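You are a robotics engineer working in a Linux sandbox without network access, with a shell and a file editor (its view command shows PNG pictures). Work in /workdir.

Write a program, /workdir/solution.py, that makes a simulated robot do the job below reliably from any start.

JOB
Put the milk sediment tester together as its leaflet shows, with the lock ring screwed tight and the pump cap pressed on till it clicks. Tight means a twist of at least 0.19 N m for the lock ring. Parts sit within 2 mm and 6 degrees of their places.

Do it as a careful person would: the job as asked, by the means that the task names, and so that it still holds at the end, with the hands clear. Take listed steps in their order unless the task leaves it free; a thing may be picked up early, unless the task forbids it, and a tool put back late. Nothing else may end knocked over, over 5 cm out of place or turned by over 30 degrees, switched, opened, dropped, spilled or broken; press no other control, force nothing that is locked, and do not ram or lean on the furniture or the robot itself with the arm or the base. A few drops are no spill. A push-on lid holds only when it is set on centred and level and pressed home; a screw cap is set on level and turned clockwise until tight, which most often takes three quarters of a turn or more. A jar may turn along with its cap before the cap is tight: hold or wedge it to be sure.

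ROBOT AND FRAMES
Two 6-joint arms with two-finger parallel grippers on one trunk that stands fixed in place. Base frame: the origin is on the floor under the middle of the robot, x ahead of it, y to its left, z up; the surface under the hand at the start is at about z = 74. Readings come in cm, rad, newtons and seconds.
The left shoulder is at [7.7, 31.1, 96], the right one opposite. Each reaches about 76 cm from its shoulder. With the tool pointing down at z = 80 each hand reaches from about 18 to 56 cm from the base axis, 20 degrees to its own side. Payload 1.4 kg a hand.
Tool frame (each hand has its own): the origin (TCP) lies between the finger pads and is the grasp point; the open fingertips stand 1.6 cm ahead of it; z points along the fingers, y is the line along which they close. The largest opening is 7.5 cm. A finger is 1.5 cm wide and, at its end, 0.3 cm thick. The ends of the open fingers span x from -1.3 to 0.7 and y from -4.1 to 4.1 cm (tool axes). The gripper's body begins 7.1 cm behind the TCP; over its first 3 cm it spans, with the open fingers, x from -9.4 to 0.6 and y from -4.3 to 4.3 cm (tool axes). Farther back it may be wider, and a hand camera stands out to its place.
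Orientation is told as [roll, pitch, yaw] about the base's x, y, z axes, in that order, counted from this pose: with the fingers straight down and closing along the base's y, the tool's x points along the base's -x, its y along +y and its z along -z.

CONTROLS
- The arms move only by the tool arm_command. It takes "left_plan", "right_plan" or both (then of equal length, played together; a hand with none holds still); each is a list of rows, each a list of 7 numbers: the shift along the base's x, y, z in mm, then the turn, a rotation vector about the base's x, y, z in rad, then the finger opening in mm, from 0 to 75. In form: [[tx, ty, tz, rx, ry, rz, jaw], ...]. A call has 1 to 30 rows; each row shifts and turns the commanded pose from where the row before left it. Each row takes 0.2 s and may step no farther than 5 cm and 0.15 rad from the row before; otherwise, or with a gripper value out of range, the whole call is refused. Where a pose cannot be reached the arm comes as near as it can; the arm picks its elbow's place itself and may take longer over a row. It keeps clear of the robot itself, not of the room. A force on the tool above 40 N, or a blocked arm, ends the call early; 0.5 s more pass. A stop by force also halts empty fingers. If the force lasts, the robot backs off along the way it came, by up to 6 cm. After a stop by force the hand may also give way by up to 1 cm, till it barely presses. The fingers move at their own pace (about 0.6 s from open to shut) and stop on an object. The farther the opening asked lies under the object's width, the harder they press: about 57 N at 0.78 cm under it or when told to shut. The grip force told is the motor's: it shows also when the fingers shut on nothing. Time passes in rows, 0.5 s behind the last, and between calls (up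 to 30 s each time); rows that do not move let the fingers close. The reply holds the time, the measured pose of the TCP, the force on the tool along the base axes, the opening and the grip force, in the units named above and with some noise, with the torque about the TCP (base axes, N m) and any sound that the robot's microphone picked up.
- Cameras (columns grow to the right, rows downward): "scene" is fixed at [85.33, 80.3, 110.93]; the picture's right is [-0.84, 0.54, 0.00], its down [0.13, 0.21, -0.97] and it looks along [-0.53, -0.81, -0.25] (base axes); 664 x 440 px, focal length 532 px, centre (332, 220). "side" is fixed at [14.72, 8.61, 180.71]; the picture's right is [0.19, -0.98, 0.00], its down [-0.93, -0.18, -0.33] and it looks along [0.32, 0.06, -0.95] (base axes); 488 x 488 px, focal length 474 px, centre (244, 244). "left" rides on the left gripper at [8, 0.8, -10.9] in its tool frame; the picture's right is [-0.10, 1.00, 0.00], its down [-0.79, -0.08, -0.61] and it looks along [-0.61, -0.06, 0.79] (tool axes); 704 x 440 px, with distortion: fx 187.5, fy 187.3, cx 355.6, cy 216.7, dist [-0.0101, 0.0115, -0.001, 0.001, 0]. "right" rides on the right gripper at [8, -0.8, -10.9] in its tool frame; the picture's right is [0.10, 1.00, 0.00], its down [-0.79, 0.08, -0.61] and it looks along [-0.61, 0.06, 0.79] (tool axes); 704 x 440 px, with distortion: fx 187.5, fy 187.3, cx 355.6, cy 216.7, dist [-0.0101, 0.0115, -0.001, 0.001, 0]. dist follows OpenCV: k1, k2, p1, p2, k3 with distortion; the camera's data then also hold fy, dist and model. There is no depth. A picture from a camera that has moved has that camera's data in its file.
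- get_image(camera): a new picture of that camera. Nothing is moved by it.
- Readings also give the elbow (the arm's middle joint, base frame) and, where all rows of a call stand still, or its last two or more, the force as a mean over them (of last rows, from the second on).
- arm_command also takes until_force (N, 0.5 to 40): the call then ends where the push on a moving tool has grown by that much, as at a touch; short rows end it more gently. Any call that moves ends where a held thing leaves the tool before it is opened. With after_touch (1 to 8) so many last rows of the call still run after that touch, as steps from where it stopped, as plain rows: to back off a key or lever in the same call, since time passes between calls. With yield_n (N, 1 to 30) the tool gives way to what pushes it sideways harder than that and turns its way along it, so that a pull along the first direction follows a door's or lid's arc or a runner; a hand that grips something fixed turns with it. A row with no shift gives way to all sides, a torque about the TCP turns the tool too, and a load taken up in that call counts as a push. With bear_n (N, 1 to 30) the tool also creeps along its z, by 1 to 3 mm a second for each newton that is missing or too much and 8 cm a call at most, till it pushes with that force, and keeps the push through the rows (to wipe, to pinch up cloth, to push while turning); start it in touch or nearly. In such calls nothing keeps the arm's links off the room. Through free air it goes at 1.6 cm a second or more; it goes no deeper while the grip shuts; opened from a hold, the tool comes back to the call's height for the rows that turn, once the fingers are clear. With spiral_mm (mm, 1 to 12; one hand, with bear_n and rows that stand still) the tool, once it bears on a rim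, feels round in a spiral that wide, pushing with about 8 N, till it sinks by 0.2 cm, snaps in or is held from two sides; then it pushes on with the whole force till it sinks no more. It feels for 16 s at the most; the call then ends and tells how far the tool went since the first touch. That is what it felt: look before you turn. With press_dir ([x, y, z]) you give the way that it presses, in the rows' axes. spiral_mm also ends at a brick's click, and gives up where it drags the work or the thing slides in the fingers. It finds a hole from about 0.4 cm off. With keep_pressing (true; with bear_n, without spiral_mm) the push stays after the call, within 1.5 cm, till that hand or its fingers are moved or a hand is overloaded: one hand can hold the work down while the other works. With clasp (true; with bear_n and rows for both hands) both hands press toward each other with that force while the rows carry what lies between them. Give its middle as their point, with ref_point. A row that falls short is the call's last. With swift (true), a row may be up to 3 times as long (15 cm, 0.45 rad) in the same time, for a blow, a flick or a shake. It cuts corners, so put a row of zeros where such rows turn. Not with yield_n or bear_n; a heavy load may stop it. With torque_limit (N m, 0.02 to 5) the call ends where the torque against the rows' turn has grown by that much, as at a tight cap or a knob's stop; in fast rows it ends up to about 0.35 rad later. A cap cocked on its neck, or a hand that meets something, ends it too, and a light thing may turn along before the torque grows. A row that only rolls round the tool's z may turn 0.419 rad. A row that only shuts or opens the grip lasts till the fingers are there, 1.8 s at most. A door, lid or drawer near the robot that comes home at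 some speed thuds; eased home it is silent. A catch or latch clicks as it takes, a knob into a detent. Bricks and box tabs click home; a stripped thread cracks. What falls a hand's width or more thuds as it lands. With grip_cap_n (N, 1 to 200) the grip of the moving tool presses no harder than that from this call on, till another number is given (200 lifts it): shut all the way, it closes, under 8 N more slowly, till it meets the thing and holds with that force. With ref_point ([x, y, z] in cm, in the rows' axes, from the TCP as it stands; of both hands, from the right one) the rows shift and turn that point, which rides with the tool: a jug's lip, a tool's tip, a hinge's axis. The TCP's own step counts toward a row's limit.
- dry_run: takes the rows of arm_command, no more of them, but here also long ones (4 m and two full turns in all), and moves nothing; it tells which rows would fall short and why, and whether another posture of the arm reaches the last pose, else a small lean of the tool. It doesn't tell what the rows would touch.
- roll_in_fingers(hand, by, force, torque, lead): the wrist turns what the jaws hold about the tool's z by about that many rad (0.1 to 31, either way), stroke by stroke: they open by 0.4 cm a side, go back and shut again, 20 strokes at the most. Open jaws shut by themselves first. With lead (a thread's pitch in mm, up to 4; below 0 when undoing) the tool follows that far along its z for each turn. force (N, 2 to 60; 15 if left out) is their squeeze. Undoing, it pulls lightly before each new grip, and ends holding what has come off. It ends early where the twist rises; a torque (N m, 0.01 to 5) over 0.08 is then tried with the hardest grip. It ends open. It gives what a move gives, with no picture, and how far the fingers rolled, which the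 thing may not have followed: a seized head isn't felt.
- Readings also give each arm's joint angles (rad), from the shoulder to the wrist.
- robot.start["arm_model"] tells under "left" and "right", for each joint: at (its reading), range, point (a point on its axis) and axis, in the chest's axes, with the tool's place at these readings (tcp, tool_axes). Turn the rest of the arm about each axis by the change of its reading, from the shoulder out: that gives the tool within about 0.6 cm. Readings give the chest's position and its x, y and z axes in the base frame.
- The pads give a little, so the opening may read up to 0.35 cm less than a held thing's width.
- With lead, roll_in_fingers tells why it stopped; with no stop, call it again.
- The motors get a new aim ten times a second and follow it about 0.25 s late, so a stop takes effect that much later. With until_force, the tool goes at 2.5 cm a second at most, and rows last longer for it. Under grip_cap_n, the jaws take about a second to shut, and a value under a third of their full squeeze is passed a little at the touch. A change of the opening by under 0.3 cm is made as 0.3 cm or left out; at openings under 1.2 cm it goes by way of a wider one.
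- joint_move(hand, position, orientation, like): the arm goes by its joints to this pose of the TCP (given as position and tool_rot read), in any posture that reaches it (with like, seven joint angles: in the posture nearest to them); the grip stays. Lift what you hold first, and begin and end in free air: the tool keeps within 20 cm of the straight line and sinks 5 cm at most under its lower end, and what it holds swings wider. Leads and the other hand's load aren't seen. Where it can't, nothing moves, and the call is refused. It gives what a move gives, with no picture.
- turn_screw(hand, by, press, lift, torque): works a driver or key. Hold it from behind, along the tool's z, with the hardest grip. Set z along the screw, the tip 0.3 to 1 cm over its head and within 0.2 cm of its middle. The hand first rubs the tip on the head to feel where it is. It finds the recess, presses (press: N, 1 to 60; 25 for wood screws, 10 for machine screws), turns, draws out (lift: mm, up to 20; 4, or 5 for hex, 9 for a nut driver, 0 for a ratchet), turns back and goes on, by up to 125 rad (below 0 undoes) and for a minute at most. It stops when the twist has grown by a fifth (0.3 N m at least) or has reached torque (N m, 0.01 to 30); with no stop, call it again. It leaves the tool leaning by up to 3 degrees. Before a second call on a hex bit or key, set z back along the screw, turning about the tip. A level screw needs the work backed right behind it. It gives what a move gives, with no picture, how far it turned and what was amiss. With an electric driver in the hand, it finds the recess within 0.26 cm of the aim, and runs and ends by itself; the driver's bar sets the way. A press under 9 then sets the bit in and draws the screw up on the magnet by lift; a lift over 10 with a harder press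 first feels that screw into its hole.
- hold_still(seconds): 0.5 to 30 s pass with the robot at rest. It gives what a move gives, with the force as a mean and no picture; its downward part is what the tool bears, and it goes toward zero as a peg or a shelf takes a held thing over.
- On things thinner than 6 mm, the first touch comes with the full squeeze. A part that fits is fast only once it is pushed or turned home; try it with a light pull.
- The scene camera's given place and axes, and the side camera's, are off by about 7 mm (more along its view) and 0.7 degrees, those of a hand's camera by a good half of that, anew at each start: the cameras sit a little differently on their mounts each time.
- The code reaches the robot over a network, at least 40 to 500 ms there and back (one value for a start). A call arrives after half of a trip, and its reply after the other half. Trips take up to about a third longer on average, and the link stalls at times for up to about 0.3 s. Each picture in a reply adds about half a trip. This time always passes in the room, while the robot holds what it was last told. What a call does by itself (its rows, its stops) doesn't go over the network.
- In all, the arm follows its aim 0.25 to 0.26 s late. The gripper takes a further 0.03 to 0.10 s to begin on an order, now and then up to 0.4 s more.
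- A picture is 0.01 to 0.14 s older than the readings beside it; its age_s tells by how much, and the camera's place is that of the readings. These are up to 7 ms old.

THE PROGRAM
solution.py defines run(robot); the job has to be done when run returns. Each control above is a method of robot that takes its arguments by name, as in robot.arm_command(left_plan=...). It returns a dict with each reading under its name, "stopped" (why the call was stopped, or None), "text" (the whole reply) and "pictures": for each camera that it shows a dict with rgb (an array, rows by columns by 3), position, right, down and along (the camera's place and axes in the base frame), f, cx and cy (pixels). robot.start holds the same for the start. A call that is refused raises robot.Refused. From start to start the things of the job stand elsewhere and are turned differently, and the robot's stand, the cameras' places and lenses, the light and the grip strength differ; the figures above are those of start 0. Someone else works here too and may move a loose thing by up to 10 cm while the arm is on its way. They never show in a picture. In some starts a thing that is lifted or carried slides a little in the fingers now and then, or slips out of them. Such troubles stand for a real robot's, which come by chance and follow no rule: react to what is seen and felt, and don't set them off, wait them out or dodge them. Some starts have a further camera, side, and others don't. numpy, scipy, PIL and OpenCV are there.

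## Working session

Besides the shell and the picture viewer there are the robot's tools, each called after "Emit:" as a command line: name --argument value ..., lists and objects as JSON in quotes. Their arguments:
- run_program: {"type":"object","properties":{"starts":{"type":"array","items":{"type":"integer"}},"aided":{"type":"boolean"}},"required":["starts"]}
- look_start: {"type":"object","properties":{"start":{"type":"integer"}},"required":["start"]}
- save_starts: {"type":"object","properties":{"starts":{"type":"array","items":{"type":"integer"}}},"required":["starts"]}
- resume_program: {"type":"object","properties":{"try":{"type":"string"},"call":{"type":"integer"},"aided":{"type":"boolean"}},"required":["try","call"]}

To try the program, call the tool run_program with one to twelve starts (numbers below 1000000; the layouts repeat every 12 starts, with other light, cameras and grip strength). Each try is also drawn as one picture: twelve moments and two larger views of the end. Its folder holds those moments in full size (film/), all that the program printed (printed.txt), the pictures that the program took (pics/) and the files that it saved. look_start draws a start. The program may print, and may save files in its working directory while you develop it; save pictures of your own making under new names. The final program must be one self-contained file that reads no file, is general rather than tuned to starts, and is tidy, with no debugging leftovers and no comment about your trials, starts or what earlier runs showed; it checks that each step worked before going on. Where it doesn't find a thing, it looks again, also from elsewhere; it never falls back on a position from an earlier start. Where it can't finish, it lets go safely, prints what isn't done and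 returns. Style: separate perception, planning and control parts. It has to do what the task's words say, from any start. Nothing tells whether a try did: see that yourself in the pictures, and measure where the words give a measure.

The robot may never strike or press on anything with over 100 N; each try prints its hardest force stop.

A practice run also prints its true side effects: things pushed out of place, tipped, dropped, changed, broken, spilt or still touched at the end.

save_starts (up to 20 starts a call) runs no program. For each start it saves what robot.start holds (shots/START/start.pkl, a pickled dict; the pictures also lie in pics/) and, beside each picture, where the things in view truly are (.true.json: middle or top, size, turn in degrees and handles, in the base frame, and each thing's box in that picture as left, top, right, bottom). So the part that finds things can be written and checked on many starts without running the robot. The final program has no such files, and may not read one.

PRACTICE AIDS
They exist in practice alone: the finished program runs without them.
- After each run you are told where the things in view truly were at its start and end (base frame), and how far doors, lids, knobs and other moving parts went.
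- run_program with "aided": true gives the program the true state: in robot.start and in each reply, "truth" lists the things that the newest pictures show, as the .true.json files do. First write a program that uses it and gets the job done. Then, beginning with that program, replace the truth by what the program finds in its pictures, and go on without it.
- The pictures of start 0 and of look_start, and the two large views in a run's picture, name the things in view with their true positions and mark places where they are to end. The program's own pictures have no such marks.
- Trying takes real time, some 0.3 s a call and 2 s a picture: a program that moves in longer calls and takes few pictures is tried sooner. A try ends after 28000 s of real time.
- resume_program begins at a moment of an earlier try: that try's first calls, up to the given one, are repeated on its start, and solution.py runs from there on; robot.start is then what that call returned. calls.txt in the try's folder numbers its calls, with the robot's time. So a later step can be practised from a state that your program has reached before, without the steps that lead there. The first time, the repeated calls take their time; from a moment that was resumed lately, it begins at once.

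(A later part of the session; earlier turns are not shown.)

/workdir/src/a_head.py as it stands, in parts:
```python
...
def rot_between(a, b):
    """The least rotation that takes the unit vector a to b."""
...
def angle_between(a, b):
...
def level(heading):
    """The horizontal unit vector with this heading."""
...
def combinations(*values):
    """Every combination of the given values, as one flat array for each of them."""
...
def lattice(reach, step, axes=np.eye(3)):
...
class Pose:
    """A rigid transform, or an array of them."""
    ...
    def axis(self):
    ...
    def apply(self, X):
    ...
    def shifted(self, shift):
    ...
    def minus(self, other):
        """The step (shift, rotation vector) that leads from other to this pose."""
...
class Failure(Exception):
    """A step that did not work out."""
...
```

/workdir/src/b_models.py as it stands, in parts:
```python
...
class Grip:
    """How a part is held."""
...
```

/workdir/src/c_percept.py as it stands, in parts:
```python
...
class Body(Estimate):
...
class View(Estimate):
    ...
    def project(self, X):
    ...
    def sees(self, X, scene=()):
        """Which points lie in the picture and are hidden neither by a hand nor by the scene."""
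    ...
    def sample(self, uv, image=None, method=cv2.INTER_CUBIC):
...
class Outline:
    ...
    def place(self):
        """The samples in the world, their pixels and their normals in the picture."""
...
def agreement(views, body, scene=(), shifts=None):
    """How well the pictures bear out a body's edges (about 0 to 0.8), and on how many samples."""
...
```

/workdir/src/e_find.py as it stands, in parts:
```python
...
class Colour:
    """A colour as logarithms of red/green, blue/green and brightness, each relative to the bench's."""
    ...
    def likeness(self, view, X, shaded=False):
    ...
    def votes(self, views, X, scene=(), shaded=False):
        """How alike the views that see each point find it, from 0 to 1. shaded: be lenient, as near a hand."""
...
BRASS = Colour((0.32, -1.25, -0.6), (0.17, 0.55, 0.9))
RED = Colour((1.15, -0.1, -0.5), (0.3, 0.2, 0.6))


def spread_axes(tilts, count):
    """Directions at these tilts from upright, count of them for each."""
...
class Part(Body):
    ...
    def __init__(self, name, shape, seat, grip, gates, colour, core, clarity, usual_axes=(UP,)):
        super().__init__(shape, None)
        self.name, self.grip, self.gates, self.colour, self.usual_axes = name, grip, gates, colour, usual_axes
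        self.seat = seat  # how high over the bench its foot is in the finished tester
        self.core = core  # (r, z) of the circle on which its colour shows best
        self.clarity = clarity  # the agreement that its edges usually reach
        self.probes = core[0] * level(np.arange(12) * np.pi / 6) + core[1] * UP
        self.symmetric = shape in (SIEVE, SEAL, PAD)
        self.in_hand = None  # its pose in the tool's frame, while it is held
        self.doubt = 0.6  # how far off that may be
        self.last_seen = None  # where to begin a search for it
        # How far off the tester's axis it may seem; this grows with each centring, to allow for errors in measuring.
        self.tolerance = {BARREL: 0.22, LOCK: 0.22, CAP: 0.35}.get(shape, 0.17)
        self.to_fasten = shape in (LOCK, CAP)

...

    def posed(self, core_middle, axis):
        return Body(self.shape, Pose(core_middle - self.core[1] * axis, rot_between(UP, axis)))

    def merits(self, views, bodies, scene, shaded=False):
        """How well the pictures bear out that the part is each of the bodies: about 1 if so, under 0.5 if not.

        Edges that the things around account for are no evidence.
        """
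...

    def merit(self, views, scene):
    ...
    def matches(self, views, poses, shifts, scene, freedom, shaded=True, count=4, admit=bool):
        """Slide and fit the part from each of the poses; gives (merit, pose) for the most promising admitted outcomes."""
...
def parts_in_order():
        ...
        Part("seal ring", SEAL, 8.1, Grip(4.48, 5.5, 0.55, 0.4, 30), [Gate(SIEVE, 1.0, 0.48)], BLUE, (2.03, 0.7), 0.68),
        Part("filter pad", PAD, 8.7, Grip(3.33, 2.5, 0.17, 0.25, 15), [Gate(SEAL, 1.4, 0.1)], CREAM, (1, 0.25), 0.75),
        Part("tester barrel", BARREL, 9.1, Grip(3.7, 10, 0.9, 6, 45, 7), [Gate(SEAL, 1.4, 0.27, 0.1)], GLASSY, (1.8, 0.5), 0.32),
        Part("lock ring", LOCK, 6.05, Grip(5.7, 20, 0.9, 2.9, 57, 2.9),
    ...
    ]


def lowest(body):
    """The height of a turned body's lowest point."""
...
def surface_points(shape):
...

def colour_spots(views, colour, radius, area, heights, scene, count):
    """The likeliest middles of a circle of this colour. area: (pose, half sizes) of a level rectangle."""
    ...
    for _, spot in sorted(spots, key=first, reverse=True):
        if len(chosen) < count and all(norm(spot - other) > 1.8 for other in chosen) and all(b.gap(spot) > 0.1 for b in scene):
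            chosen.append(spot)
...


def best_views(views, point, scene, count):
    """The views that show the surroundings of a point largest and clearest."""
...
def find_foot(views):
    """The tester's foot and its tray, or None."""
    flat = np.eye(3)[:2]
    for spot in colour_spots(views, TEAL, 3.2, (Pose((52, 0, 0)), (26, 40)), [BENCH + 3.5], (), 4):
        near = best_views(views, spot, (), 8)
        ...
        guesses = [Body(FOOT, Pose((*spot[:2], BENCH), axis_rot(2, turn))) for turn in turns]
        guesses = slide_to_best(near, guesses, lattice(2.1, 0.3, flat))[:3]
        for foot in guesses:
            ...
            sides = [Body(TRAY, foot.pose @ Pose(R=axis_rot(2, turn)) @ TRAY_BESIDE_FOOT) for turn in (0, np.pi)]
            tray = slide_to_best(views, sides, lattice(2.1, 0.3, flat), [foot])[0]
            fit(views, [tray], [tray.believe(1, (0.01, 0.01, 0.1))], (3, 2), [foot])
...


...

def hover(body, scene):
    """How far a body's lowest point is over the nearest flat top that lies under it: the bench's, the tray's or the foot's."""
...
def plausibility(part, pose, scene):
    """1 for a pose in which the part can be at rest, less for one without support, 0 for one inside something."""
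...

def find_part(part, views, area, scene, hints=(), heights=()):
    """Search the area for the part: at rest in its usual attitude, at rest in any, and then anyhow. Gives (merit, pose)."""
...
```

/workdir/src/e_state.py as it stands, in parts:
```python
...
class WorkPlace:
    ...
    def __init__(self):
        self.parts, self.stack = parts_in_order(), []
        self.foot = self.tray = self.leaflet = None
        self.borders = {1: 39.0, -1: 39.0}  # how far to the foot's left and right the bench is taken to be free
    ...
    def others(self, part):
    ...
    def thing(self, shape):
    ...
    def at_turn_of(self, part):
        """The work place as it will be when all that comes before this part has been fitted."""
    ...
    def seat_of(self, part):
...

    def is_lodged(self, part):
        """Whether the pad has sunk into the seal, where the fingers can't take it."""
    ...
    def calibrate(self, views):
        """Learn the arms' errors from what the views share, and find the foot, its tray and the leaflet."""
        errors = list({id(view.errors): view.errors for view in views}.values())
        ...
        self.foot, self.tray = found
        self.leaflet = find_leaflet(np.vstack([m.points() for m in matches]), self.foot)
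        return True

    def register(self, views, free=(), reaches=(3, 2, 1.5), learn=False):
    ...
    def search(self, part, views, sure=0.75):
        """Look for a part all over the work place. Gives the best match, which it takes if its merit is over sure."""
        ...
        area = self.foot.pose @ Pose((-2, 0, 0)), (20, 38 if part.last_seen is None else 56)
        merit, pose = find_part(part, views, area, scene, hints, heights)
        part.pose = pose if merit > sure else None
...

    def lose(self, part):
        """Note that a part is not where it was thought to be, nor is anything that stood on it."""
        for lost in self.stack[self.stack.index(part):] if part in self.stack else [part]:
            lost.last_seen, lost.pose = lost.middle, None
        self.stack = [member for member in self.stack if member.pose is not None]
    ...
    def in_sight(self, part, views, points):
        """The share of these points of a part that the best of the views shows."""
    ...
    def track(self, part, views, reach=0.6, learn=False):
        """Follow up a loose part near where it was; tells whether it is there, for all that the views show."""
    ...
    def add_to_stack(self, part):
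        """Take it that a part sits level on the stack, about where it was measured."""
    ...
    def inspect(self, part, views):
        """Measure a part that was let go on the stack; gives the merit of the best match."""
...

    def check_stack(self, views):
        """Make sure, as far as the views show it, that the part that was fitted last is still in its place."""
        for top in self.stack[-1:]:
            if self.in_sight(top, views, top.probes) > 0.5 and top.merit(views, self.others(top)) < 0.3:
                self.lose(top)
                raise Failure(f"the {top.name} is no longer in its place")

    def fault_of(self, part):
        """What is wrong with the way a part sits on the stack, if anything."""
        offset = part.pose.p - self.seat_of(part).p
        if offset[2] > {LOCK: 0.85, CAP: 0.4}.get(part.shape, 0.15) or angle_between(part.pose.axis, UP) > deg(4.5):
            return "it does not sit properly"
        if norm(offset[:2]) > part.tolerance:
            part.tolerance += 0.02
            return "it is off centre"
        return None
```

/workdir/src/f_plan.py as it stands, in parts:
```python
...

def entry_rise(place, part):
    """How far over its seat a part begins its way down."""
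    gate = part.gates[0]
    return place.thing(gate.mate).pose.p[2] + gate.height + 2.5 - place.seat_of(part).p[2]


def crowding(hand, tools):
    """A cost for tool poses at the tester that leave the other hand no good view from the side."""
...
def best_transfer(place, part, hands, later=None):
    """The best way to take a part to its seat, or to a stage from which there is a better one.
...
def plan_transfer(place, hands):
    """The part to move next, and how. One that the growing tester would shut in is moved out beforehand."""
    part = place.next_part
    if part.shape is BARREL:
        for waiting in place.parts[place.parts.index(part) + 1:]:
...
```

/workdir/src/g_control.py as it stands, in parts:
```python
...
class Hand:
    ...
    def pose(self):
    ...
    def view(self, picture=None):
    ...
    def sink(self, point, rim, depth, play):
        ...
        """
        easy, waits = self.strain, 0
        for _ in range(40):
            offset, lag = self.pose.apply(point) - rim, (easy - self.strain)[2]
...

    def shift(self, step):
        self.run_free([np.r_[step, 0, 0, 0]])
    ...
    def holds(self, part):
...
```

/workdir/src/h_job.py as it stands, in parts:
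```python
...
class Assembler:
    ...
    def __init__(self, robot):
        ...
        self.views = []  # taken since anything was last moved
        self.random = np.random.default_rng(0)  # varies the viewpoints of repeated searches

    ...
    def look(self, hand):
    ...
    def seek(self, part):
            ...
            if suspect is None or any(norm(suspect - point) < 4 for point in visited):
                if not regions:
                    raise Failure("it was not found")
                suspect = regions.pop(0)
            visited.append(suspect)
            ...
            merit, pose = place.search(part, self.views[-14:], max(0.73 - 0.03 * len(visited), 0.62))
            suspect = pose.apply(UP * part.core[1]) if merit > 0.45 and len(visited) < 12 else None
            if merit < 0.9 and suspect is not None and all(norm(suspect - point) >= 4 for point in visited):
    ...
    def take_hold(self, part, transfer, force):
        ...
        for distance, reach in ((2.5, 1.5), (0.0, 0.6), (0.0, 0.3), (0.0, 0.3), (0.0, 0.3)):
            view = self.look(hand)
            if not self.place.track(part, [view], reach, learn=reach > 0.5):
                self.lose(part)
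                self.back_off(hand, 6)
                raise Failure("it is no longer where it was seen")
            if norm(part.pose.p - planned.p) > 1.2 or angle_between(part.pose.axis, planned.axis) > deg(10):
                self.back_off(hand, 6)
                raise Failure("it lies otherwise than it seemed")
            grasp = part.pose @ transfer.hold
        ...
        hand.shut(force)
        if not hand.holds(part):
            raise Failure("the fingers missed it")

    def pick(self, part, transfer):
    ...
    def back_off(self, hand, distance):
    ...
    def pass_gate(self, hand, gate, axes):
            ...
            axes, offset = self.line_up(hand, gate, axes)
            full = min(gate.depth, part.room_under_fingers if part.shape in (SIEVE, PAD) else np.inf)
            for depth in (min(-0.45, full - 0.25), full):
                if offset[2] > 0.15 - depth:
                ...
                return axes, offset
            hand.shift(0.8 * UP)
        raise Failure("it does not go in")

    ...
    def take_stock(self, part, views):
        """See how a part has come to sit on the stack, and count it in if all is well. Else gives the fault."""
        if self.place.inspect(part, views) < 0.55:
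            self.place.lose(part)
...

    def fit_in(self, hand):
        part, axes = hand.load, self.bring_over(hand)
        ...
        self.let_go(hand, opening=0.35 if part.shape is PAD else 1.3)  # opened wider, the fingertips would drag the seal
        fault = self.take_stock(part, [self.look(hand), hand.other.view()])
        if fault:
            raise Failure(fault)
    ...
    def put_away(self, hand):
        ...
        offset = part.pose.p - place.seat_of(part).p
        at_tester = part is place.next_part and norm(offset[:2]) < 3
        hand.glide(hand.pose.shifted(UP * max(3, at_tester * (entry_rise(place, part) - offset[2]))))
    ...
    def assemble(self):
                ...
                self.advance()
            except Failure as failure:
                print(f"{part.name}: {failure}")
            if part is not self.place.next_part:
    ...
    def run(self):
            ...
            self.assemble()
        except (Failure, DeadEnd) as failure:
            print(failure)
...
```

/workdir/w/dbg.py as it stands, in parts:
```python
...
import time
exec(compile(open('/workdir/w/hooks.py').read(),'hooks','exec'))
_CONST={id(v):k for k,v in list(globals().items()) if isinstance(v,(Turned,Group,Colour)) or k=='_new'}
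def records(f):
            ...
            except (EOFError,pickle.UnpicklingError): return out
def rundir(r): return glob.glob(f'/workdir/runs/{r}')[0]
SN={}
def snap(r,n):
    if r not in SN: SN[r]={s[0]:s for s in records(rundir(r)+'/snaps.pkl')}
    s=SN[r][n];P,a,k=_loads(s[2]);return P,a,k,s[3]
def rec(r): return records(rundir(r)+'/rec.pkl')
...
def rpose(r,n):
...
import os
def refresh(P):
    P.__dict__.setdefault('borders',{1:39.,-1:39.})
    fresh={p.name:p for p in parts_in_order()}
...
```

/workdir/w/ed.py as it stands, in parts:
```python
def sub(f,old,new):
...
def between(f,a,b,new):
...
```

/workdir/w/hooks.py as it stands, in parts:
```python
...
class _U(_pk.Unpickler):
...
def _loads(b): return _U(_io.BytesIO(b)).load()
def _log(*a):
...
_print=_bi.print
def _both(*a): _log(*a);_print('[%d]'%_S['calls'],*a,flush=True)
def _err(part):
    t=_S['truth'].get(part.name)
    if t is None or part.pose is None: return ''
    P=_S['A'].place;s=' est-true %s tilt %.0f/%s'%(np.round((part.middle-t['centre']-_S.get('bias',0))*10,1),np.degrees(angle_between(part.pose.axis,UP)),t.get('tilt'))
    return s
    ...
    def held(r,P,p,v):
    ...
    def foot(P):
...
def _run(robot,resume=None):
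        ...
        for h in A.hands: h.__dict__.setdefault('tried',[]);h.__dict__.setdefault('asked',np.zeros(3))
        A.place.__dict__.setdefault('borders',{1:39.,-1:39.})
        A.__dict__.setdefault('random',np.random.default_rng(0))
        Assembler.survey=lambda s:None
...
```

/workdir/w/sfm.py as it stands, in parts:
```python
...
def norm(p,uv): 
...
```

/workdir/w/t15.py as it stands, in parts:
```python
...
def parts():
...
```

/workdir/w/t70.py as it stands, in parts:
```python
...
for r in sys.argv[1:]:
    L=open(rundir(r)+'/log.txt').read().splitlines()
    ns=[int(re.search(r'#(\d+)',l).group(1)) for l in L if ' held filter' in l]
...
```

```bash
cd /workdir/w; export OMP_NUM_THREADS=1 OPENBLAS_NUM_THREADS=1; S=260 H=4.5 python t25.py 046_start225 19 20 21 22 23
```

```text
19 track False edges 0.01 n=121 colour 0.00 [ 0.88 -0.73  0.3 ] 0
20 search 0.9135600372522206 edges 0.52 n=260 colour 0.66 [-2.18 -0.34  3.43] 0
21 track True edges 0.39 n=117 colour 0.43 [-0.92 -4.88  0.57] 0
22 track True edges 0.28 n=140 colour 0.39 [ 0.72 -7.97  0.55] 0
23 track False edges 0.20 n=136 colour 0.39 [ 0.72 -7.97  0.55] 0
```

View /workdir/w/a.png

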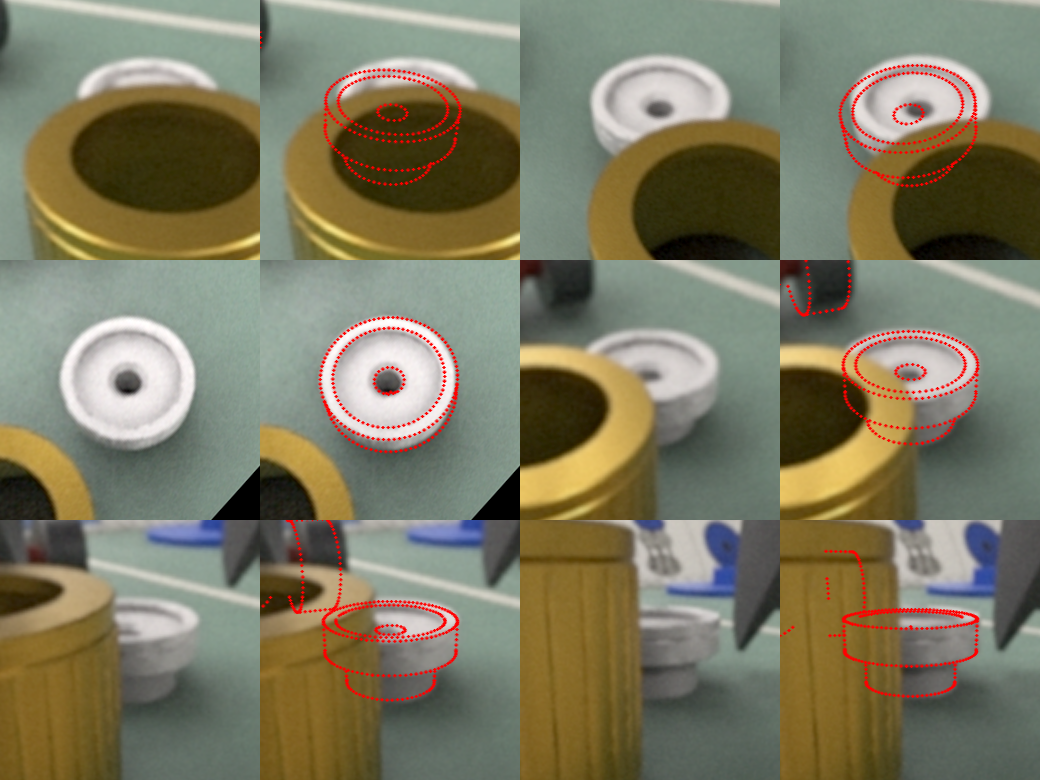

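```bash
cd /workdir/w; export OMP_NUM_THREADS=1 OPENBLAS_NUM_THREADS=1; cat > t73.py <<'E'
from dbg import *
import re
for r in sorted(glob.glob('/workdir/runs/'+sys.argv[1])):
    S=records(r+'/snaps.pkl');L={int(m.group(1)):l for l in open(r+'/log.txt') for m in [re.search(r'#(\d+)',l)] if m};prev={};held=set()
    for n,name,b,T in S:
        l=L.get(n,'')
        for nm,t in T.items():
            if nm.split()[0] not in('drain','sieve','seal','filter','tester','lock','pump') or nm.startswith('tester b')!=nm.startswith('tester'): continue
            if 'held '+nm[:6] in l: held.add(nm)
            if nm in prev and nm not in held and norm(np.subtract(t['centre'],prev[nm]))>.4: print(r[-8:],nm,prev[nm],'->',t['centre'],t.get('tilt'),'|',l[:45].strip())
            prev[nm]=t['centre']
E
python t73.py '04[56]_*' | head -40
```

```text
start216 pump cap [50.0, -15.2, 76.4] -> [43.0, -15.8, 76.4] 89 | [575 901s] #69 track pump cap False 0.03  est
start217 seal ring [52.9, 21.4, 74.7] -> [49.5, 29.1, 74.7] 0 | [167 292s] #28 track seal ring False -0.01  e
start221 pump cap [44.7, -28.2, 76.4] -> [37.6, -22.3, 76.4] 89 | [715 1098s] #87 track pump cap False 0.01  es
start225 lock ring [42.5, -12.0, 76.2] -> [34.8, -16.1, 76.2] 0 | [138 346s] #19 track drain insert False 0.01
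start226 filter pad [43.0, 14.0, 76.4] -> [44.5, 12.9, 75.9] 37 | [488 911s] #73 search filter pad 2 1.16 [44.3
start230 sieve disc [51.7, 9.2, 76.4] -> [53.1, 8.4, 75.3] 0 | [146 298s] #21 search sieve disc 2 1.42 [52.7
start237 lock ring [42.5, -12.0, 76.2] -> [42.1, -11.7, 76.2] 0 | [548 940s] #81 search lock ring 2 1.14 [ 41.8
```

```bash
cd /workdir/w; export OMP_NUM_THREADS=1 OPENBLAS_NUM_THREADS=1; cat > t74.py <<'E'
from dbg import *
import re
for r in sys.argv[1:]:
    L={int(m.group(1)):l for l in open(rundir(r)+'/log.txt') for m in [re.search(r'#(\d+)',l)] if m};out=[];ins=[]
    for n,l in L.items():
        if ' held seal' not in l: continue
        P,a,k,T=snap(r,n);part,views=a[:2];refresh(P)
        if len(views)<2 or len(P.stack)!=2: continue
        name=SN[r][n][1];getattr(P,name)(part,views);top=P.stack[1];sc=P.others(top)
        e,c=agreement(views,top,sc);m=top.merit(views,sc)
        if name=='track_held': out.append('%.2f/%d@%.1f'%(m,c,part.pose.p[2]-P.seat_of(part).p[2]))
        else:
            X=part.pose.apply(1.72*level(np.arange(24)*np.pi/12)+0.25*UP);rest=[t for t in sc]
            v=views[0];seen=v.sees(X,rest);blue=BLUE.likeness(v,X)[seen].mean() if seen.any() else -1
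            G=top.pose.apply(lattice(1.2,.08,np.eye(3)[:2])+UP);G=G[v.sees(G,sc)&(norm((G-top.pose.p)[:,:2],axis=1)<1.3)]
            g=v.sample(v.project(G)).mean(-1);g2=v.sample(v.project(G),cv2.GaussianBlur(v.image,(0,0),2)).mean(-1)
            ins.append('INS %.2f/%d blue %.2f(%d) tex %.3f(%d)'%(m,c,blue,seen.sum(),np.median(np.abs(g-g2))/g.mean(),len(G)))
    print(r[-3:],*out,*ins);SN.pop(r,None)
E
python t74.py 046_start{225,226,227,228,229,230,231,232,233,235,236,237} 045_start{206,216,217,219,220,221,223,224} 2>&1 | cut -c1-230
```

```text
225 0.99/93@3.2 0.75/38@1.0 -0.05/3@0.3 -0.18/3@0.3 0.00/2@0.2 1.00/12@0.1 INS 1.25/33 blue 0.00(9) tex 0.036(593)
226 1.04/100@3.2 0.01/24@0.9 1.06/18@0.1 INS 1.27/34 blue 0.00(10) tex 0.103(683)
227 0.98/98@3.5 0.97/98@3.6 0.78/47@1.1 0.44/18@0.4 0.68/15@0.5 -0.11/66@1.5 -0.27/72@1.7 -0.15/50@1.1 0.28/13@0.1 0.16/13@0.1 0.18/13@0.1 0.17/13@0.1 INS 0.15/31 blue 0.92(10) tex 0.120(549)
228 0.91/102@4.0 0.63/30@0.9 1.13/25@0.0 INS 1.25/35 blue 0.00(10) tex 0.076(685)
229 0.80/102@3.0 0.73/44@1.0 1.03/16@0.0 INS 1.26/33 blue 0.00(8) tex 0.054(559)
230 1.07/99@3.6 1.04/99@3.5 0.55/27@0.9 1.22/17@0.1 INS 1.34/33 blue 0.00(10) tex 0.051(676)
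231 1.05/101@3.0 0.69/46@1.1 0.28/4@0.1 0.36/4@0.0 INS 1.26/31 blue 0.00(7) tex 0.039(428)
232 0.95/97@3.9 0.95/97@3.7 0.57/42@1.0 1.11/20@0.0 1.08/20@0.0 1.08/19@0.1 INS 1.27/35 blue 0.00(10) tex 0.031(732)
233 0.68/106@3.1 0.72/105@2.8 0.71/52@1.1 0.90/11@0.0 0.88/12@0.0 INS 1.17/31 blue 0.00(7) tex 0.035(462)
235 0.94/99@3.3 0.90/90@3.2 0.59/45@1.1 1.06/21@0.1 INS 1.31/34 blue 0.00(10) tex 0.136(713)
236 0.93/102@3.3 0.96/102@3.7 0.58/53@1.2 0.95/14@0.1 INS 1.27/34 blue 0.00(8) tex 0.042(582)
237 1.02/101@3.8 0.74/48@1.1 -0.32/4@0.5 0.61/34@0.8 0.52/66@1.5 0.64/47@1.0 0.00/6@0.1 0.00/5@0.1 INS 1.27/31 blue 0.00(7) tex 0.079(447)
206 0.98/95@3.4 0.24/29@0.9 1.21/17@0.1 1.18/20@-0.0 1.20/19@-0.0 1.19/19@0.0 INS 1.32/34 blue 0.00(10) tex 0.080(697)
216 0.92/87@4.0 0.69/40@1.1 1.16/17@0.1 INS 1.30/30 blue 0.00(10) tex 0.109(663)
217 0.89/98@4.0 0.90/98@3.9 0.89/98@3.8 0.70/46@1.0 -0.03/2@0.1 -0.05/1@0.1 0.14/1@0.0 0.31/2@0.0 INS 1.13/28 blue 0.01(5) tex 0.075(263)
219 1.13/95@3.2 0.68/50@1.2 0.39/4@0.1 0.37/3@0.1 INS 1.21/26 blue 0.00(7) tex 0.035(325)
220 0.76/94@3.3 0.72/29@0.9 1.21/21@0.0 1.15/22@-0.0 INS 1.26/34 blue 0.00(10) tex 0.020(687)
221 0.80/106@3.4 0.58/38@1.0 0.39/9@0.2 INS 1.20/32 blue 0.00(8) tex 0.086(509)
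223 1.12/102@3.9 0.76/39@1.0 1.05/21@0.2 INS 1.28/35 blue 0.00(10) tex 0.091(728)
224 1.12/107@3.3 1.13/106@3.5 0.70/58@1.1 0.00/0@0.1 0.00/0@0.1 INS 1.26/32 blue 0.00(7) tex 0.058(431)
```

```bash
cd /workdir/w; export OMP_NUM_THREADS=1 OPENBLAS_NUM_THREADS=1; grep -h "force" ../runs/046_start225/printed.txt | cut -c1-400 | head -3; cat > t75.py <<'E'
from dbg import *
import re,collections
res=collections.defaultdict(list)
for r in sorted(glob.glob('/workdir/runs/'+sys.argv[1])):
    R={n:(name,k,x) for n,name,k,x in records(r+'/rec.pkl')}
    H=[(int(m.group(1)),m.group(2),float(m.group(3).split()[2])) for l in open(r+'/log.txt') for m in [re.search(r'^\[(\d+) .* held (\w+).*? off \[([^\]]*)\].*true off',l)] if m]
    for (a,p,z0),(b,p2,z1) in zip(H,H[1:]):
        c=[R[n] for n in range(a+1,b+1) if R[n][0]=='arm_command']
        if p!=p2 or not c: continue
        h=[x for x in HANDS if x+'_plan' in c[0][1]][0]
        if any(h+'_plan' not in k or len(k[h+'_plan'])!=3 or np.abs(np.array(k[h+'_plan'])[:,3:6]).max()>0 or k[h+'_plan'][0][6]>0 for _,k,_ in c) or sum(k[h+'_plan'][0][2] for _,k,_ in c)>-1: continue
        n0=max(n for n in R if n<=a and h+'_position' in R[n][2]);p0=rpose(R[n0][2],h)
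        F=[x[h+'_wrist_force'][2] for _,_,x in c];t=[np.degrees(norm(rpose(x,h).minus(p0)[3:])) for _,_,x in c]
        res[p].append((max(F),max(t),z0,z1,r[-3:],len(c)))
for p,v in res.items():
    print(p,len(v),'F50 %.1f t50 %.1f'%tuple(np.median([x[:2] for x in v],0)),' '.join('%s:F%.1f t%.1f %.0f>%.0f n%d|'%(x[4],*x[:4],x[5]) for x in v if x[0]>2.6 or x[1]>1))
E
python t75.py '04[56]_*'
```

```text
[120] drain insert: the right arm was stopped: stopped in row 3 (right hand): the force on the tool passed its limit at 40 N (the readings are from after the stop); the commanded pose is now the measured one
drain 60 F50 1.4 t50 0.4 221:F4.6 t1.0 17>10 n8| 221:F2.9 t1.2 17>11 n9| 224:F3.2 t0.4 17>9 n8| 224:F3.2 t0.5 18>10 n11| 224:F5.3 t0.4 28>9 n12| 224:F3.1 t0.4 17>11 n11| 226:F4.8 t0.3 16>2 n12| 227:F6.6 t0.5 17>2 n12| 233:F6.6 t0.2 16>2 n11| 236:F5.5 t0.6 18>4 n15| 237:F4.8 t0.4 18>10 n12| 237:F2.8 t0.4 17>1 n14|
sieve 54 F50 1.1 t50 0.3 219:F4.0 t0.2 9>2 n9| 226:F2.5 t2.1 8>5 n11| 226:F5.2 t1.9 7>5 n12| 226:F4.8 t1.4 7>6 n12| 226:F4.2 t1.0 7>5 n12| 226:F3.8 t2.3 8>5 n13| 226:F2.8 t0.7 8>2 n11| 236:F1.6 t1.8 9>4 n11|
seal 47 F50 1.2 t50 0.4 225:F4.6 t3.1 10>3 n16| 227:F5.3 t3.7 10>4 n14| 233:F2.2 t1.6 11>0 n11| 237:F2.5 t2.1 11>5 n13| 237:F1.8 t1.0 10>1 n13|
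filter 58 F50 1.0 t50 0.2 231:F1.6 t1.1 38>13 n7|
tester 42 F50 0.8 t50 0.2 236:F2.8 t2.5 6>4 n11|
lock 136 F50 0.3 t50 0.2 206:F4.9 t0.6 13>6 n12| 217:F2.9 t0.4 14>6 n9| 220:F4.1 t1.3 14>7 n14| 221:F2.9 t1.3 14>6 n8| 225:F1.4 t1.6 14>6 n12| 229:F2.9 t1.1 14>6 n9|
pump 34 F50 1.0 t50 0.2 
```

```bash
cd /workdir/w; cat ed.py; cat > e3.py <<'E'
from ed import *
import ed
F='/workdir/src/e_find.py';S='/workdir/src/e_state.py';P='/workdir/src/f_plan.py';G='/workdir/src/g_control.py';H='/workdir/src/h_job.py'
E
grep -n "bench_colour" -B2 -A6 ../src/c_percept.py | head -60; grep -n "def sees" -A16 ../src/c_percept.py ../src/d_calib.py; grep -n "class Failure" -A8 ../src/*.py
```

```text
def sub(f,old,new):
    p='/workdir/src/'+f+'.py' if '/' not in f else f;s=open(p).read();assert s.count(old)==1,(f,s.count(old),old[:60]);open(p,'w').write(s.replace(old,new))
def between(f,a,b,new):
    p='/workdir/src/'+f+'.py' if '/' not in f else f;s=open(p).read();assert s.count(a)==1,(a,s.count(a));i=s.index(a);j=s.index(b,i) if b else len(s);open(p,'w').write(s[:i]+new+s[j:])
59-
60-    @functools.cached_property
61:    def bench_colour(self):
62-        X = lattice(1, 0.05, [(14, 0, 0), (0, 36, 0)]) + (47, -4, BENCH)
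63-        colours = self.sample(self.project(X[self.sees(X)]), method=cv2.INTER_LINEAR) if self.sees(X).any() else self.image[0]
64-        green = colours[:, 1] > 1.05 * np.maximum(colours[:, 0], colours[:, 2])
65-        return np.median(colours[green] if green.sum() > 20 else colours, 0) + 1
66-
67-    def project(self, X):
../src/c_percept.py:88:    def sees(self, X, scene=()):
../src/c_percept.py-89-        """Which points lie in the picture and are hidden neither by a hand nor by the scene."""
../src/c_percept.py-90-        seen = self.frames(X)
../src/c_percept.py-91-        for thing in [*self.blockers, *scene]:
../src/c_percept.py-92-            if seen.any():
../src/c_percept.py-93-                seen[seen] = ~thing.hides(X[seen], self.pose.p)
../src/c_percept.py-94-        return seen
../src/c_percept.py-95-
../src/c_percept.py-96-    def pixel_size(self, X):
../src/c_percept.py-97-        return max(self.pose.local(X)[2], 0.4 * norm(X - self.pose.p)) / self.focal[0]
../src/c_percept.py-98-
../src/c_percept.py-99-    def sample(self, uv, image=None, method=cv2.INTER_CUBIC):
../src/c_percept.py-100-        image = self.image if image is None else image
../src/c_percept.py-101-        flat = uv.reshape(-1, 2).clip(-99, 9999).astype(np.float32)
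../src/c_percept.py-102-        grid = np.r_[flat, np.zeros((-len(flat) % 256, 2), np.float32)].reshape(-1, 256, 2)
../src/c_percept.py-103-        values = cv2.remap(image, grid, None, method, borderMode=cv2.BORDER_REPLICATE)
../src/c_percept.py-104-        return values.reshape(grid.shape[0] * 256, -1)[:len(flat)].reshape(*uv.shape[:-1], -1)
../src/a_head.py:149:class Failure(Exception):
../src/a_head.py-150-    """A step that did not work out."""
../src/a_head.py-151-
../src/a_head.py-152-
../src/a_head.py-153-class DeadEnd(Exception):
../src/a_head.py-154-    """A state from which the job can't be finished."""
```

```bash
cd /workdir/w; export OMP_NUM_THREADS=1 OPENBLAS_NUM_THREADS=1; cat > t76.py <<'E'
from dbg import *
BARE=Colour((0,0,0),(0.06,0.06,0.35));ims=[]
for r in sys.argv[1:]:
    P,a,k,T=snap(r,2);views=a[1]
    xs,ys=np.arange(24,-24,-.4),np.arange(62,-62,-.4)
    X=P.foot.pose.apply(np.array(combinations(xs,ys,[0.])).T)
    seen=np.array([v.sees(X) for v in views]);L=np.array([BARE.likeness(v,X) for v in views])*seen
    m=np.sort(L,0)[-2].reshape(len(xs),-1)
    im=np.dstack([m,m,np.where(seen.sum(0).reshape(m.shape)<2,.6,m)]);im=cv2.resize((im*255).astype(np.uint8),None,fx=2,fy=2);cv2.putText(im,r[-3:],(3,15),0,.5,(0,0,255),1);ims.append(im);SN.pop(r)
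cv2.imwrite('a.png',np.vstack([np.hstack(ims[i:i+2]) for i in range(0,len(ims),2)]))
E
python t76.py 046_start{225,226,227,228,229,235}
```

```text
(no output)
```

View /workdir/w/a.png

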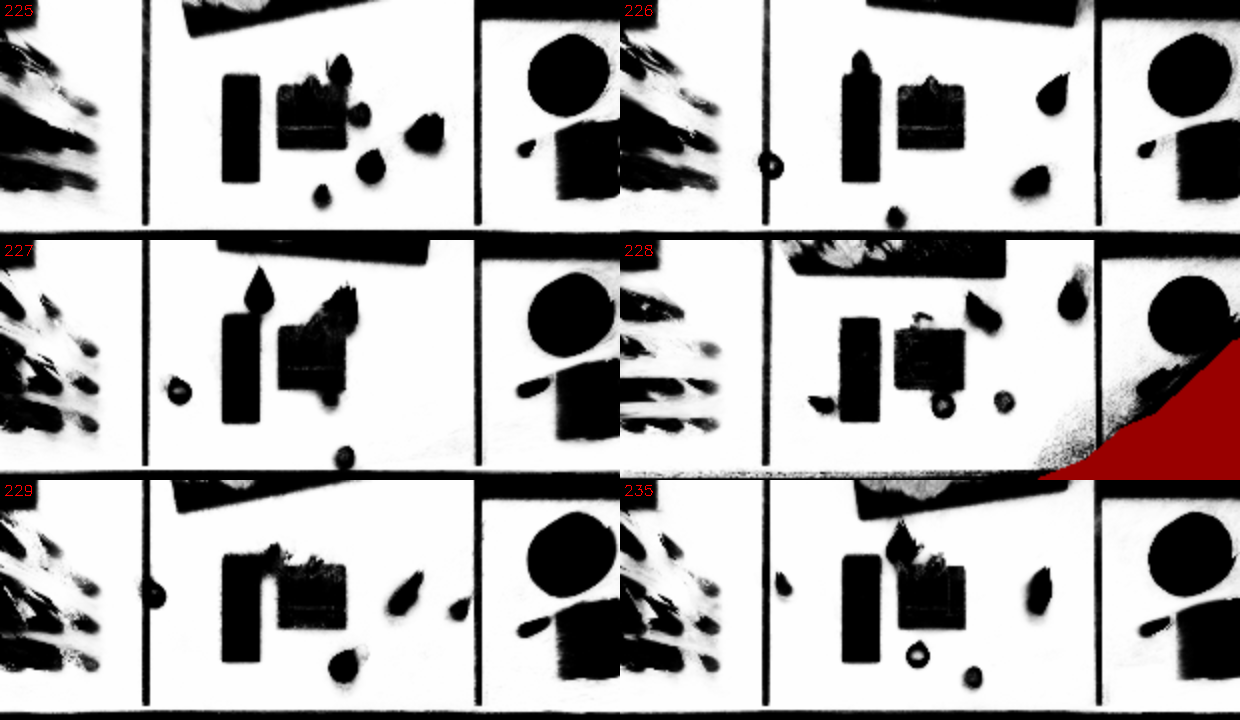

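```bash
cd /workdir/w; cat > e3.py <<'E'
from ed import *
# ---- search
sub('e_find','''RED = Colour((1.15, -0.1, -0.5), (0.3, 0.2, 0.6))
''','''RED = Colour((1.15, -0.1, -0.5), (0.3, 0.2, 0.6))
BARE = Colour((0, 0, 0), (0.06, 0.06, 0.35))
FLAT = np.eye(3)[:2]  # the level directions
''')
sub('e_find','''        self.symmetric = shape in''','''        if shape is BARREL:  # its glass shows best when it lies, its flange when it stands
            self.probes[1::2] = np.outer(np.linspace(3, 8.5, 6), UP)
        self.symmetric = shape in''')
between('e_find','    def posed(self, core_middle, axis):','    def merits(','''    def heart(self, axis):
        """The point, from its origin, round which its colour shows best when its axis points this way."""
        return axis * (self.shape.height / 2 if self.shape is BARREL and axis[2] < 0.7 else self.core[1])

    def posed(self, spot, axis):
        return Body(self.shape, Pose(spot - self.heart(axis), rot_between(UP, axis)))

''')
sub('e_find','def colour_spots(views, colour, radius, area, heights, scene, count):','def colour_spots(views, colour, radius, area, heights, count, admit=len):')
sub('e_find',"and all(b.gap(spot) > 0.1 for b in scene):","and admit(spot):")
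sub('e_find','''    flat = np.eye(3)[:2]
    for spot in colour_spots(views, TEAL, 3.2, (Pose((52, 0, 0)), (26, 40)), [BENCH + 3.5], (), 4):''','''    for spot in colour_spots(views, TEAL, 3.2, (Pose((52, 0, 0)), (26, 40)), [BENCH + 3.5], 4):''')
sub('e_find','guesses, lattice(2.1, 0.3, flat))','guesses, lattice(2.1, 0.3, FLAT))')
sub('e_find','sides, lattice(2.1, 0.3, flat)','sides, lattice(2.1, 0.3, FLAT)')
sub('e_find','''def hover(body, scene):''','''def find_clutter(views, foot):
    """Points beside the work place at which something stands on the bench."""
    ticks = np.arange(37, 64, 0.7)
    X = foot.pose.apply(np.array(combinations(np.arange(-22, 23, 0.7), np.r_[ticks, -ticks], [0.0])).T)
    seen = np.array([view.sees(X) for view in views])
    bare = seen & (np.array([BARE.likeness(view, X) for view in views]) > 0.5)
    return X[(bare.sum(0) < 2) & (seen.sum(0) > 1)]


def hover(body, scene):''')
between('e_find','def find_part(part, views, area, scene, hints=(), heights=()):',None,'''def find_part(part, views, area, scene, clutter, hints=(), heights=()):
    """Search the area for the part: at rest in its usual attitude, at rest in any, and then anyhow. Gives (merit, pose)."""

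    def has_room(spot):
        return (norm((clutter - spot)[:, :2], axis=1) < 2).sum() < 6

    def plausible(pose):
        return has_room(pose.apply(UP * part.shape.height / 2)) and plausibility(part, pose, scene)

    def match(spot, axes, shifts):
        near = best_views(views, spot, scene, 6)
        bodies = [part.posed(spot, axis) for axis in axes if near]
        poses = [body.pose if shifts[:, 2].any() else body.pose.shifted(-hover(body, scene) * UP) for body in bodies]
        found = part.matches(near, poses, shifts, scene, (0.5, 0.1), False, 3 + len(poses) // 20, plausible)
        return [(merit * plausible(pose), pose) for merit, pose in found]

    tilts, density = (range(12, 91, 13), 30) if part.symmetric else (range(15, 181, 15), 24)
    anyhow = np.vstack([UP, *(spread_axes([tilt], max(1, round(density * np.sin(deg(tilt))))) for tilt in tilts)])
    usual = -lowest(part.posed(np.zeros(3), part.usual_axes[0]))
    spots = colour_spots(views, part.colour, part.core[0], area, BENCH + np.array([usual, 2.5, *heights]), 10,
                         lambda spot: has_room(spot) and all(thing.gap(spot) > 0.1 for thing in scene))
    trials = [*((hint, anyhow, lattice(3.4, 0.2, FLAT)) for hint in hints if part.symmetric),
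              *((spot, spread_axes([92], 36), lattice(3.4, 0.2, FLAT)) for spot in spots[:3] if hints and part.shape is BARREL),
              *((spot, part.usual_axes, lattice(1.8, 0.15, FLAT)) for spot in spots),
              *((spot, anyhow, lattice(1.2, 0.2, FLAT)) for spot in spots[:2]),
              *((spot, anyhow, lattice(1.05, 0.35)) for spot in (*hints, *spots[:2]))]
    best = 0, None
    for trial in trials:
        best = max([best, *match(*trial)], key=first)
        if best[0] > 0.85:
            return best
    if best[0] > 0.4:
        pose = best[1]
        best = max([best, *match(pose.p + part.heart(pose.axis), spread_axes([7, 14, 22], 8) @ pose.R.T, lattice(0.6, 0.15))], key=first)
    return best
''')
sub('e_state','self.foot = self.tray = self.leaflet = None','self.foot = self.tray = self.leaflet = self.clutter = None')
sub('e_state','''for m in matches]), self.foot)
''','''for m in matches]), self.foot)
        self.clutter = find_clutter(views, self.foot)
''')
sub('e_state','and find the foot, its tray and the leaflet."""','and find the foot and what stands round it."""')
sub('e_state','find_part(part, views, area, scene, hints, heights)','find_part(part, views, area, scene, self.clutter, hints, heights)')
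s=open('/workdir/src/e_state.py').read().replace('np.eye(3)[:2]','FLAT');open('/workdir/src/e_state.py','w').write(s)
sub('h_job','suspect = pose.apply(UP * part.core[1]) if','suspect = pose.p + part.heart(pose.axis) if')
sub('/workdir/w/dbg.py',"def refresh(P):\n","def refresh(P,r=None):\n    if r and P.__dict__.get('clutter') is None: P.clutter=find_clutter(snap(r,2)[1][1],P.foot)\n    P.__dict__.setdefault('clutter',np.zeros((0,3)))\n")
sub('/workdir/w/hooks.py',"        A.place.__dict__.setdefault('borders'","        A.place.__dict__.setdefault('clutter',np.zeros((0,3)))\n        A.place.__dict__.setdefault('borders'")
E
python e3.py; cat lib.py | head -12; cat > t65.py <<'E'
from dbg import *
for x in sys.argv[1:]:
    r,_,ns=x.partition(':')
    if not ns.replace(',','').isdigit():
        snap(r,1);ns=[n for n,s in SN[r].items() if s[1]=='search' and n<9 and _loads(s[2])[1][0].name.startswith(ns)]
    else: ns=map(int,ns.split(','))
    for n in ns:
        P,a,k,T=snap(r,n);refresh(P,r);part=a[0];t0=time.time();m,pose=P.search(*a);t=T.get(part.name)
        print(r[-3:],n,part.name[:6],len(a[1]),'%.2f'%m,pose and t and np.round((pose.apply(UP*part.shape.height/2)-t['centre'])*10),pose and 'tilt %.0f/%s'%(np.degrees(angle_between(pose.axis,UP)),t and t.get('tilt')),'%.0fs'%(time.time()-t0),flush=True)
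    SN.pop(r)
E
export OMP_NUM_THREADS=1 OPENBLAS_NUM_THREADS=1; (python t65.py 046_start226:91,92,93,94,96,97,99,102,107,110,128,129 > o1.txt &  python t65.py 046_start{225,226,227,228,229,230,231,232,233,235,236,237}:tester > o2.txt; wait); cat o1.txt o2.txt; grep -h "#[2-7] search tester" ../runs/046*/log.txt | cut -c1-50 | awk '{printf "%s ",$8}'
```

```text
import glob,pickle,sys
sys.path.insert(0,'/workdir/w')
for _f in sorted(glob.glob('/workdir/src/*.py')): exec(compile(open(_f).read(),_f,'exec'))
from mont import mont
np.set_printoptions(precision=2,suppress=True,linewidth=200)
def zoomv(v,c,half,outlines=(),out=480,gam=0.75,found=False):
    "virtual upright pinhole view centred on c"
    c=np.array(c,float);z=c-v.pose.p;dist=norm(z);z=z/dist;x=unit(np.cross(z,UP));V=np.array([x,np.cross(z,x),z]).T
    f=out/2/(half/dist);g=(np.arange(out)-out/2)/f
    D=np.stack([*np.meshgrid(g,g),np.ones((out,out))],-1)@V.T
    uv=v.project(v.pose.p+D*10).astype(np.float32)
    im=cv2.remap(v.rgb[:,:,::-1].copy(),uv,None,cv2.INTER_CUBIC);im=(255*(im/255.)**gam).astype(np.uint8)
Still running in the background as job /tmp/bash_jobs.1000/492d8f076fc1 (pid 10630).Traceback (most recent call last):
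  File "/workdir/w/t65.py", line 5, in <module>
    snap(r,1);ns=[n for n,s in SN[r].items() if s[1]=='search' and n<9 and _loads(s[2])[1][0].name.startswith(ns)]
                                                                           ^^^^^^
NameError: name '_loads' is not defined. Did you mean: 'loads'?
```

```bash
cd /workdir/w; sed -i 's/_loads(s\[2\])/loads(s[2])/' t65.py; cat o1.txt; cat > e4.py <<'E'
from ed import *
between('e_state','    def check_stack(self, views):','    def fault_of(','''    def check_stack(self, views):
        """Make sure, as far as the views show it, that the part that was fitted last is still in its place."""
        for top in self.stack[-1:]:
            if agreement(views, top, self.things)[1] > 20 and top.merit(views, self.others(top)) < 0.3:
                self.lose(top)
                raise Failure(f"the {top.name} is no longer in its place")

    def missing(self, views):
        """The loose parts whose places are in plain sight and don't show their colour."""

        def shows(part):
            return any(part.colour.votes(views, part.pose.apply(part.probes) + shift, (), True).mean() > 0.15 for shift in lattice(0.6, 0.6, FLAT))

        return [part for part in self.parts if part.pose is not None and part not in self.stack and part.shape is not SIEVE
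                and self.in_sight(part, views, surface_points(part.shape)) > 0.8 and not shows(part)]

''')
between('f_plan','def entry_rise(place, part):','def crowding(','''def entry_rise(place, part):
    """How far over its seat a part begins its way down."""
    gate = part.gates[0]
    return {other.shape: other.seat for other in place.parts}.get(gate.mate, 0) + gate.height + 2.5 - part.seat


''')
sub('f_plan','''    """The part to move next, and how. One that the growing tester would shut in is moved out beforehand."""
    part = place.next_part
''','''    """The part to move next, and how. One that lies on the tester, or that it would shut in, is moved away beforehand."""
    part = place.next_part
    for waiting in place.parts[:place.parts.index(part):-1]:
        if place.is_on_tester(waiting):
            return waiting, best_transfer(place, waiting, hands, place.at_turn_of(waiting))
''')
sub('e_state','''    def is_lodged(self, part):''','''    def is_on_tester(self, part):
        offset = part.middle - self.foot.pose.p
        return norm(offset[:2]) < 2.5 and offset[2] > 5.5

    def is_lodged(self, part):''')
between('g_control','        easy, waits = self.strain, 0\n','    def shift(self, step):','''        start, easy, waits, bent = self.pose, self.strain, 0, False
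        for _ in range(40):
            offset, lag = self.pose.apply(point) - rim, (easy - self.strain)[2]
            bent = norm(self.pose.minus(start)[3:]) > deg(1.4)  # the soft wrist is the first to give way
            if offset[2] < 0.04 - depth or lag > 0.75 or bent:
                break
            wait = 0 < offset[2] < 0.3 and norm(offset[:2]) > play and waits < 5
            down = 0 if wait else min(0.13 + 0.25 * abs(offset[2]), 0.6, offset[2] + depth + 0.06) + 0.3 * max(lag, 0)
            self.shift(np.r_[-0.65 * offset[:2], -down])
            waits += wait
            if (self.pose.apply(point) - rim)[2] < offset[2] - 0.1:
                easy = self.strain
        if bent or (easy - self.strain)[2] > 0.5:
            self.shift(easy - self.strain - 0.1 * UP)

    def lift(self, height):
        """Raise the tool straight up, by the readings: a centimetre of the command may go in overcoming friction."""
        goal = self.pose.p[2] + height
        for _ in range(5):
            if self.pose.p[2] < goal - 0.05:
                self.shift(UP * min(goal + 0.3 - self.pose.p[2], 0.8))

''')
sub('h_job','''            hand.shift(0.8 * UP)
        raise Failure("it does not go in")''','''            hand.lift(max(0.35 - offset[2] + part.shape.radius * norm(part.pose.axis[:2]), 0.2))
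        raise Failure("it does not go in")''')
sub('h_job','''            full = min(gate.depth, part.room_under_fingers if part.shape in (SIEVE, PAD) else np.inf)
''','''            # Fingertips that open inside the seal would throw it off; on the insert's rim they do no harm.
            full = min(gate.depth, part.room_under_fingers - {PAD: 0.13, SIEVE: 0}.get(part.shape, -np.inf))
''')
sub('e_find','Grip(3.33, 2.5, 0.17, 0.25, 15)','Grip(3.33, 2.5, 0.17, 0.21, 15)')
sub('h_job','''        if not hand.holds(part):
            raise Failure("the fingers missed it")''','''        if not hand.holds(part):
            part.grip.low = max(part.grip.low - 0.08, min(part.grip.low, 0.05))  # the next hold reaches farther down its side
            raise Failure("the fingers missed it")''')
sub('h_job','''            view = self.look(hand)
            if not self.place.track(part, [view], reach, learn=reach > 0.5):
                self.lose(part)
                self.back_off(hand, 6)
                raise Failure("it is no longer where it was seen")
''','''            view = self.look(hand)
            gone = [] if self.place.track(part, [view], reach, learn=reach > 0.5) else [part]
            gone += [other for other in self.place.missing([view]) if distance and other is not part]
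            if gone:
                self.lose(*gone)
                self.back_off(hand, 6)
                raise Failure(f"the {gone[0].name} is no longer where it was seen")
''')
sub('h_job','''    def lose(self, part):
        self.place.lose(part)
        self.views = []
''','''    def lose(self, *parts):
        for part in parts:
            self.place.lose(part)
        self.views = []
''')
between('h_job','        if self.place.inspect(part, views) < 0.55:','    def fit_in(','''        merit = self.place.inspect(part, views)
        if merit < 0.55:
            self.place.lose(part)
        self.place.check_stack(views)
        fault = "it is not on the tester" if part.pose is None else self.place.fault_of(part)
        if fault is None:
            self.place.add_to_stack(part)
        return fault

''')
sub('h_job','''        fault = self.take_stock(part, [self.look(hand), hand.other.view()])
        if fault:''','''        views = [self.look(hand), hand.other.view()]
        fault = self.take_stock(part, views)
        self.lose(*self.place.missing(views))
        if fault:''')
sub('h_job','''                if not regions:
                    raise Failure("it was not found")''','''                if not regions:
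                    self.futile_searches += 1
                    raise (Failure if self.futile_searches < 3 else DeadEnd)(f"the {part.name} was not found")''')
sub('h_job','''        self.random = np''','''        self.futile_searches = 0
        self.random = np''')
sub('h_job','at_tester = part is place.next_part and norm(offset[:2]) < 3','at_tester = norm(offset[:2]) < 3')
sub('h_job','''            except Failure as failure:
                print(f"{part.name}: {failure}")''','''            except DeadEnd:
                raise
            except Exception as failure:  # whatever went wrong, the next step goes by what is seen and felt then
                print(f"{part.name}: {failure}")''')
sub('h_job','''            except Failure as failure:
                print(f"while withdrawing''','''            except Exception as failure:
                print(f"while withdrawing''')
sub('h_job','except (Failure, DeadEnd) as failure:','except Exception as failure:')
sub('/workdir/w/hooks.py',"        A.__dict__.setdefault('random'","        A.__dict__.setdefault('futile_searches',0)\n        A.__dict__.setdefault('random'")
sub('/workdir/w/hooks.py',"def _both(*a): _log(*a);","def _both(*a):\n    e=__import__('sys').exc_info()[1]\n    if e is not None and not isinstance(e,(Failure,DeadEnd,_Done)): a=(*a,'BUG',_tb.format_exc())\n    _log(*a);")
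E
python e4.py; sleep 200; cat o1.txt
```

```text
226 91 tester 4 0.91 [ 0. -2. -1.] tilt 93/92 6s
226 92 tester 6 0.81 [ 0. -2. -1.] tilt 92/92 110s
226 93 tester 7 0.76 [ 0. -2. -1.] tilt 92/92 109s
226 94 tester 8 0.76 [ 0. -2. -1.] tilt 92/92 104s
226 96 tester 12 0.84 [-0. -2. -1.] tilt 92/92 105s
226 97 tester 14 0.84 [-0. -2. -1.] tilt 92/92 89s
226 99 tester 14 0.83 [-0. -2. -1.] tilt 92/92 84s
226 91 tester 4 0.91 [ 0. -2. -1.] tilt 93/92 6s
226 92 tester 6 0.81 [ 0. -2. -1.] tilt 92/92 110s
226 93 tester 7 0.76 [ 0. -2. -1.] tilt 92/92 109s
226 94 tester 8 0.76 [ 0. -2. -1.] tilt 92/92 104s
226 96 tester 12 0.84 [-0. -2. -1.] tilt 92/92 105s
226 97 tester 14 0.84 [-0. -2. -1.] tilt 92/92 89s
226 99 tester 14 0.83 [-0. -2. -1.] tilt 92/92 84s
226 102 tester 6 0.70 [-1. -1. -1.] tilt 92/92 52s
226 107 tester 6 0.48 [-123. -175.   30.] tilt 29/92 24s
226 110 tester 2 0.68 [-294.  315.   64.] tilt 59/92 24s
226 128 tester 2 0.79 [  7. -12.  31.] tilt 1/92 36s
226 129 tester 4 0.83 [-0. -2. -0.] tilt 92/92 51s
```

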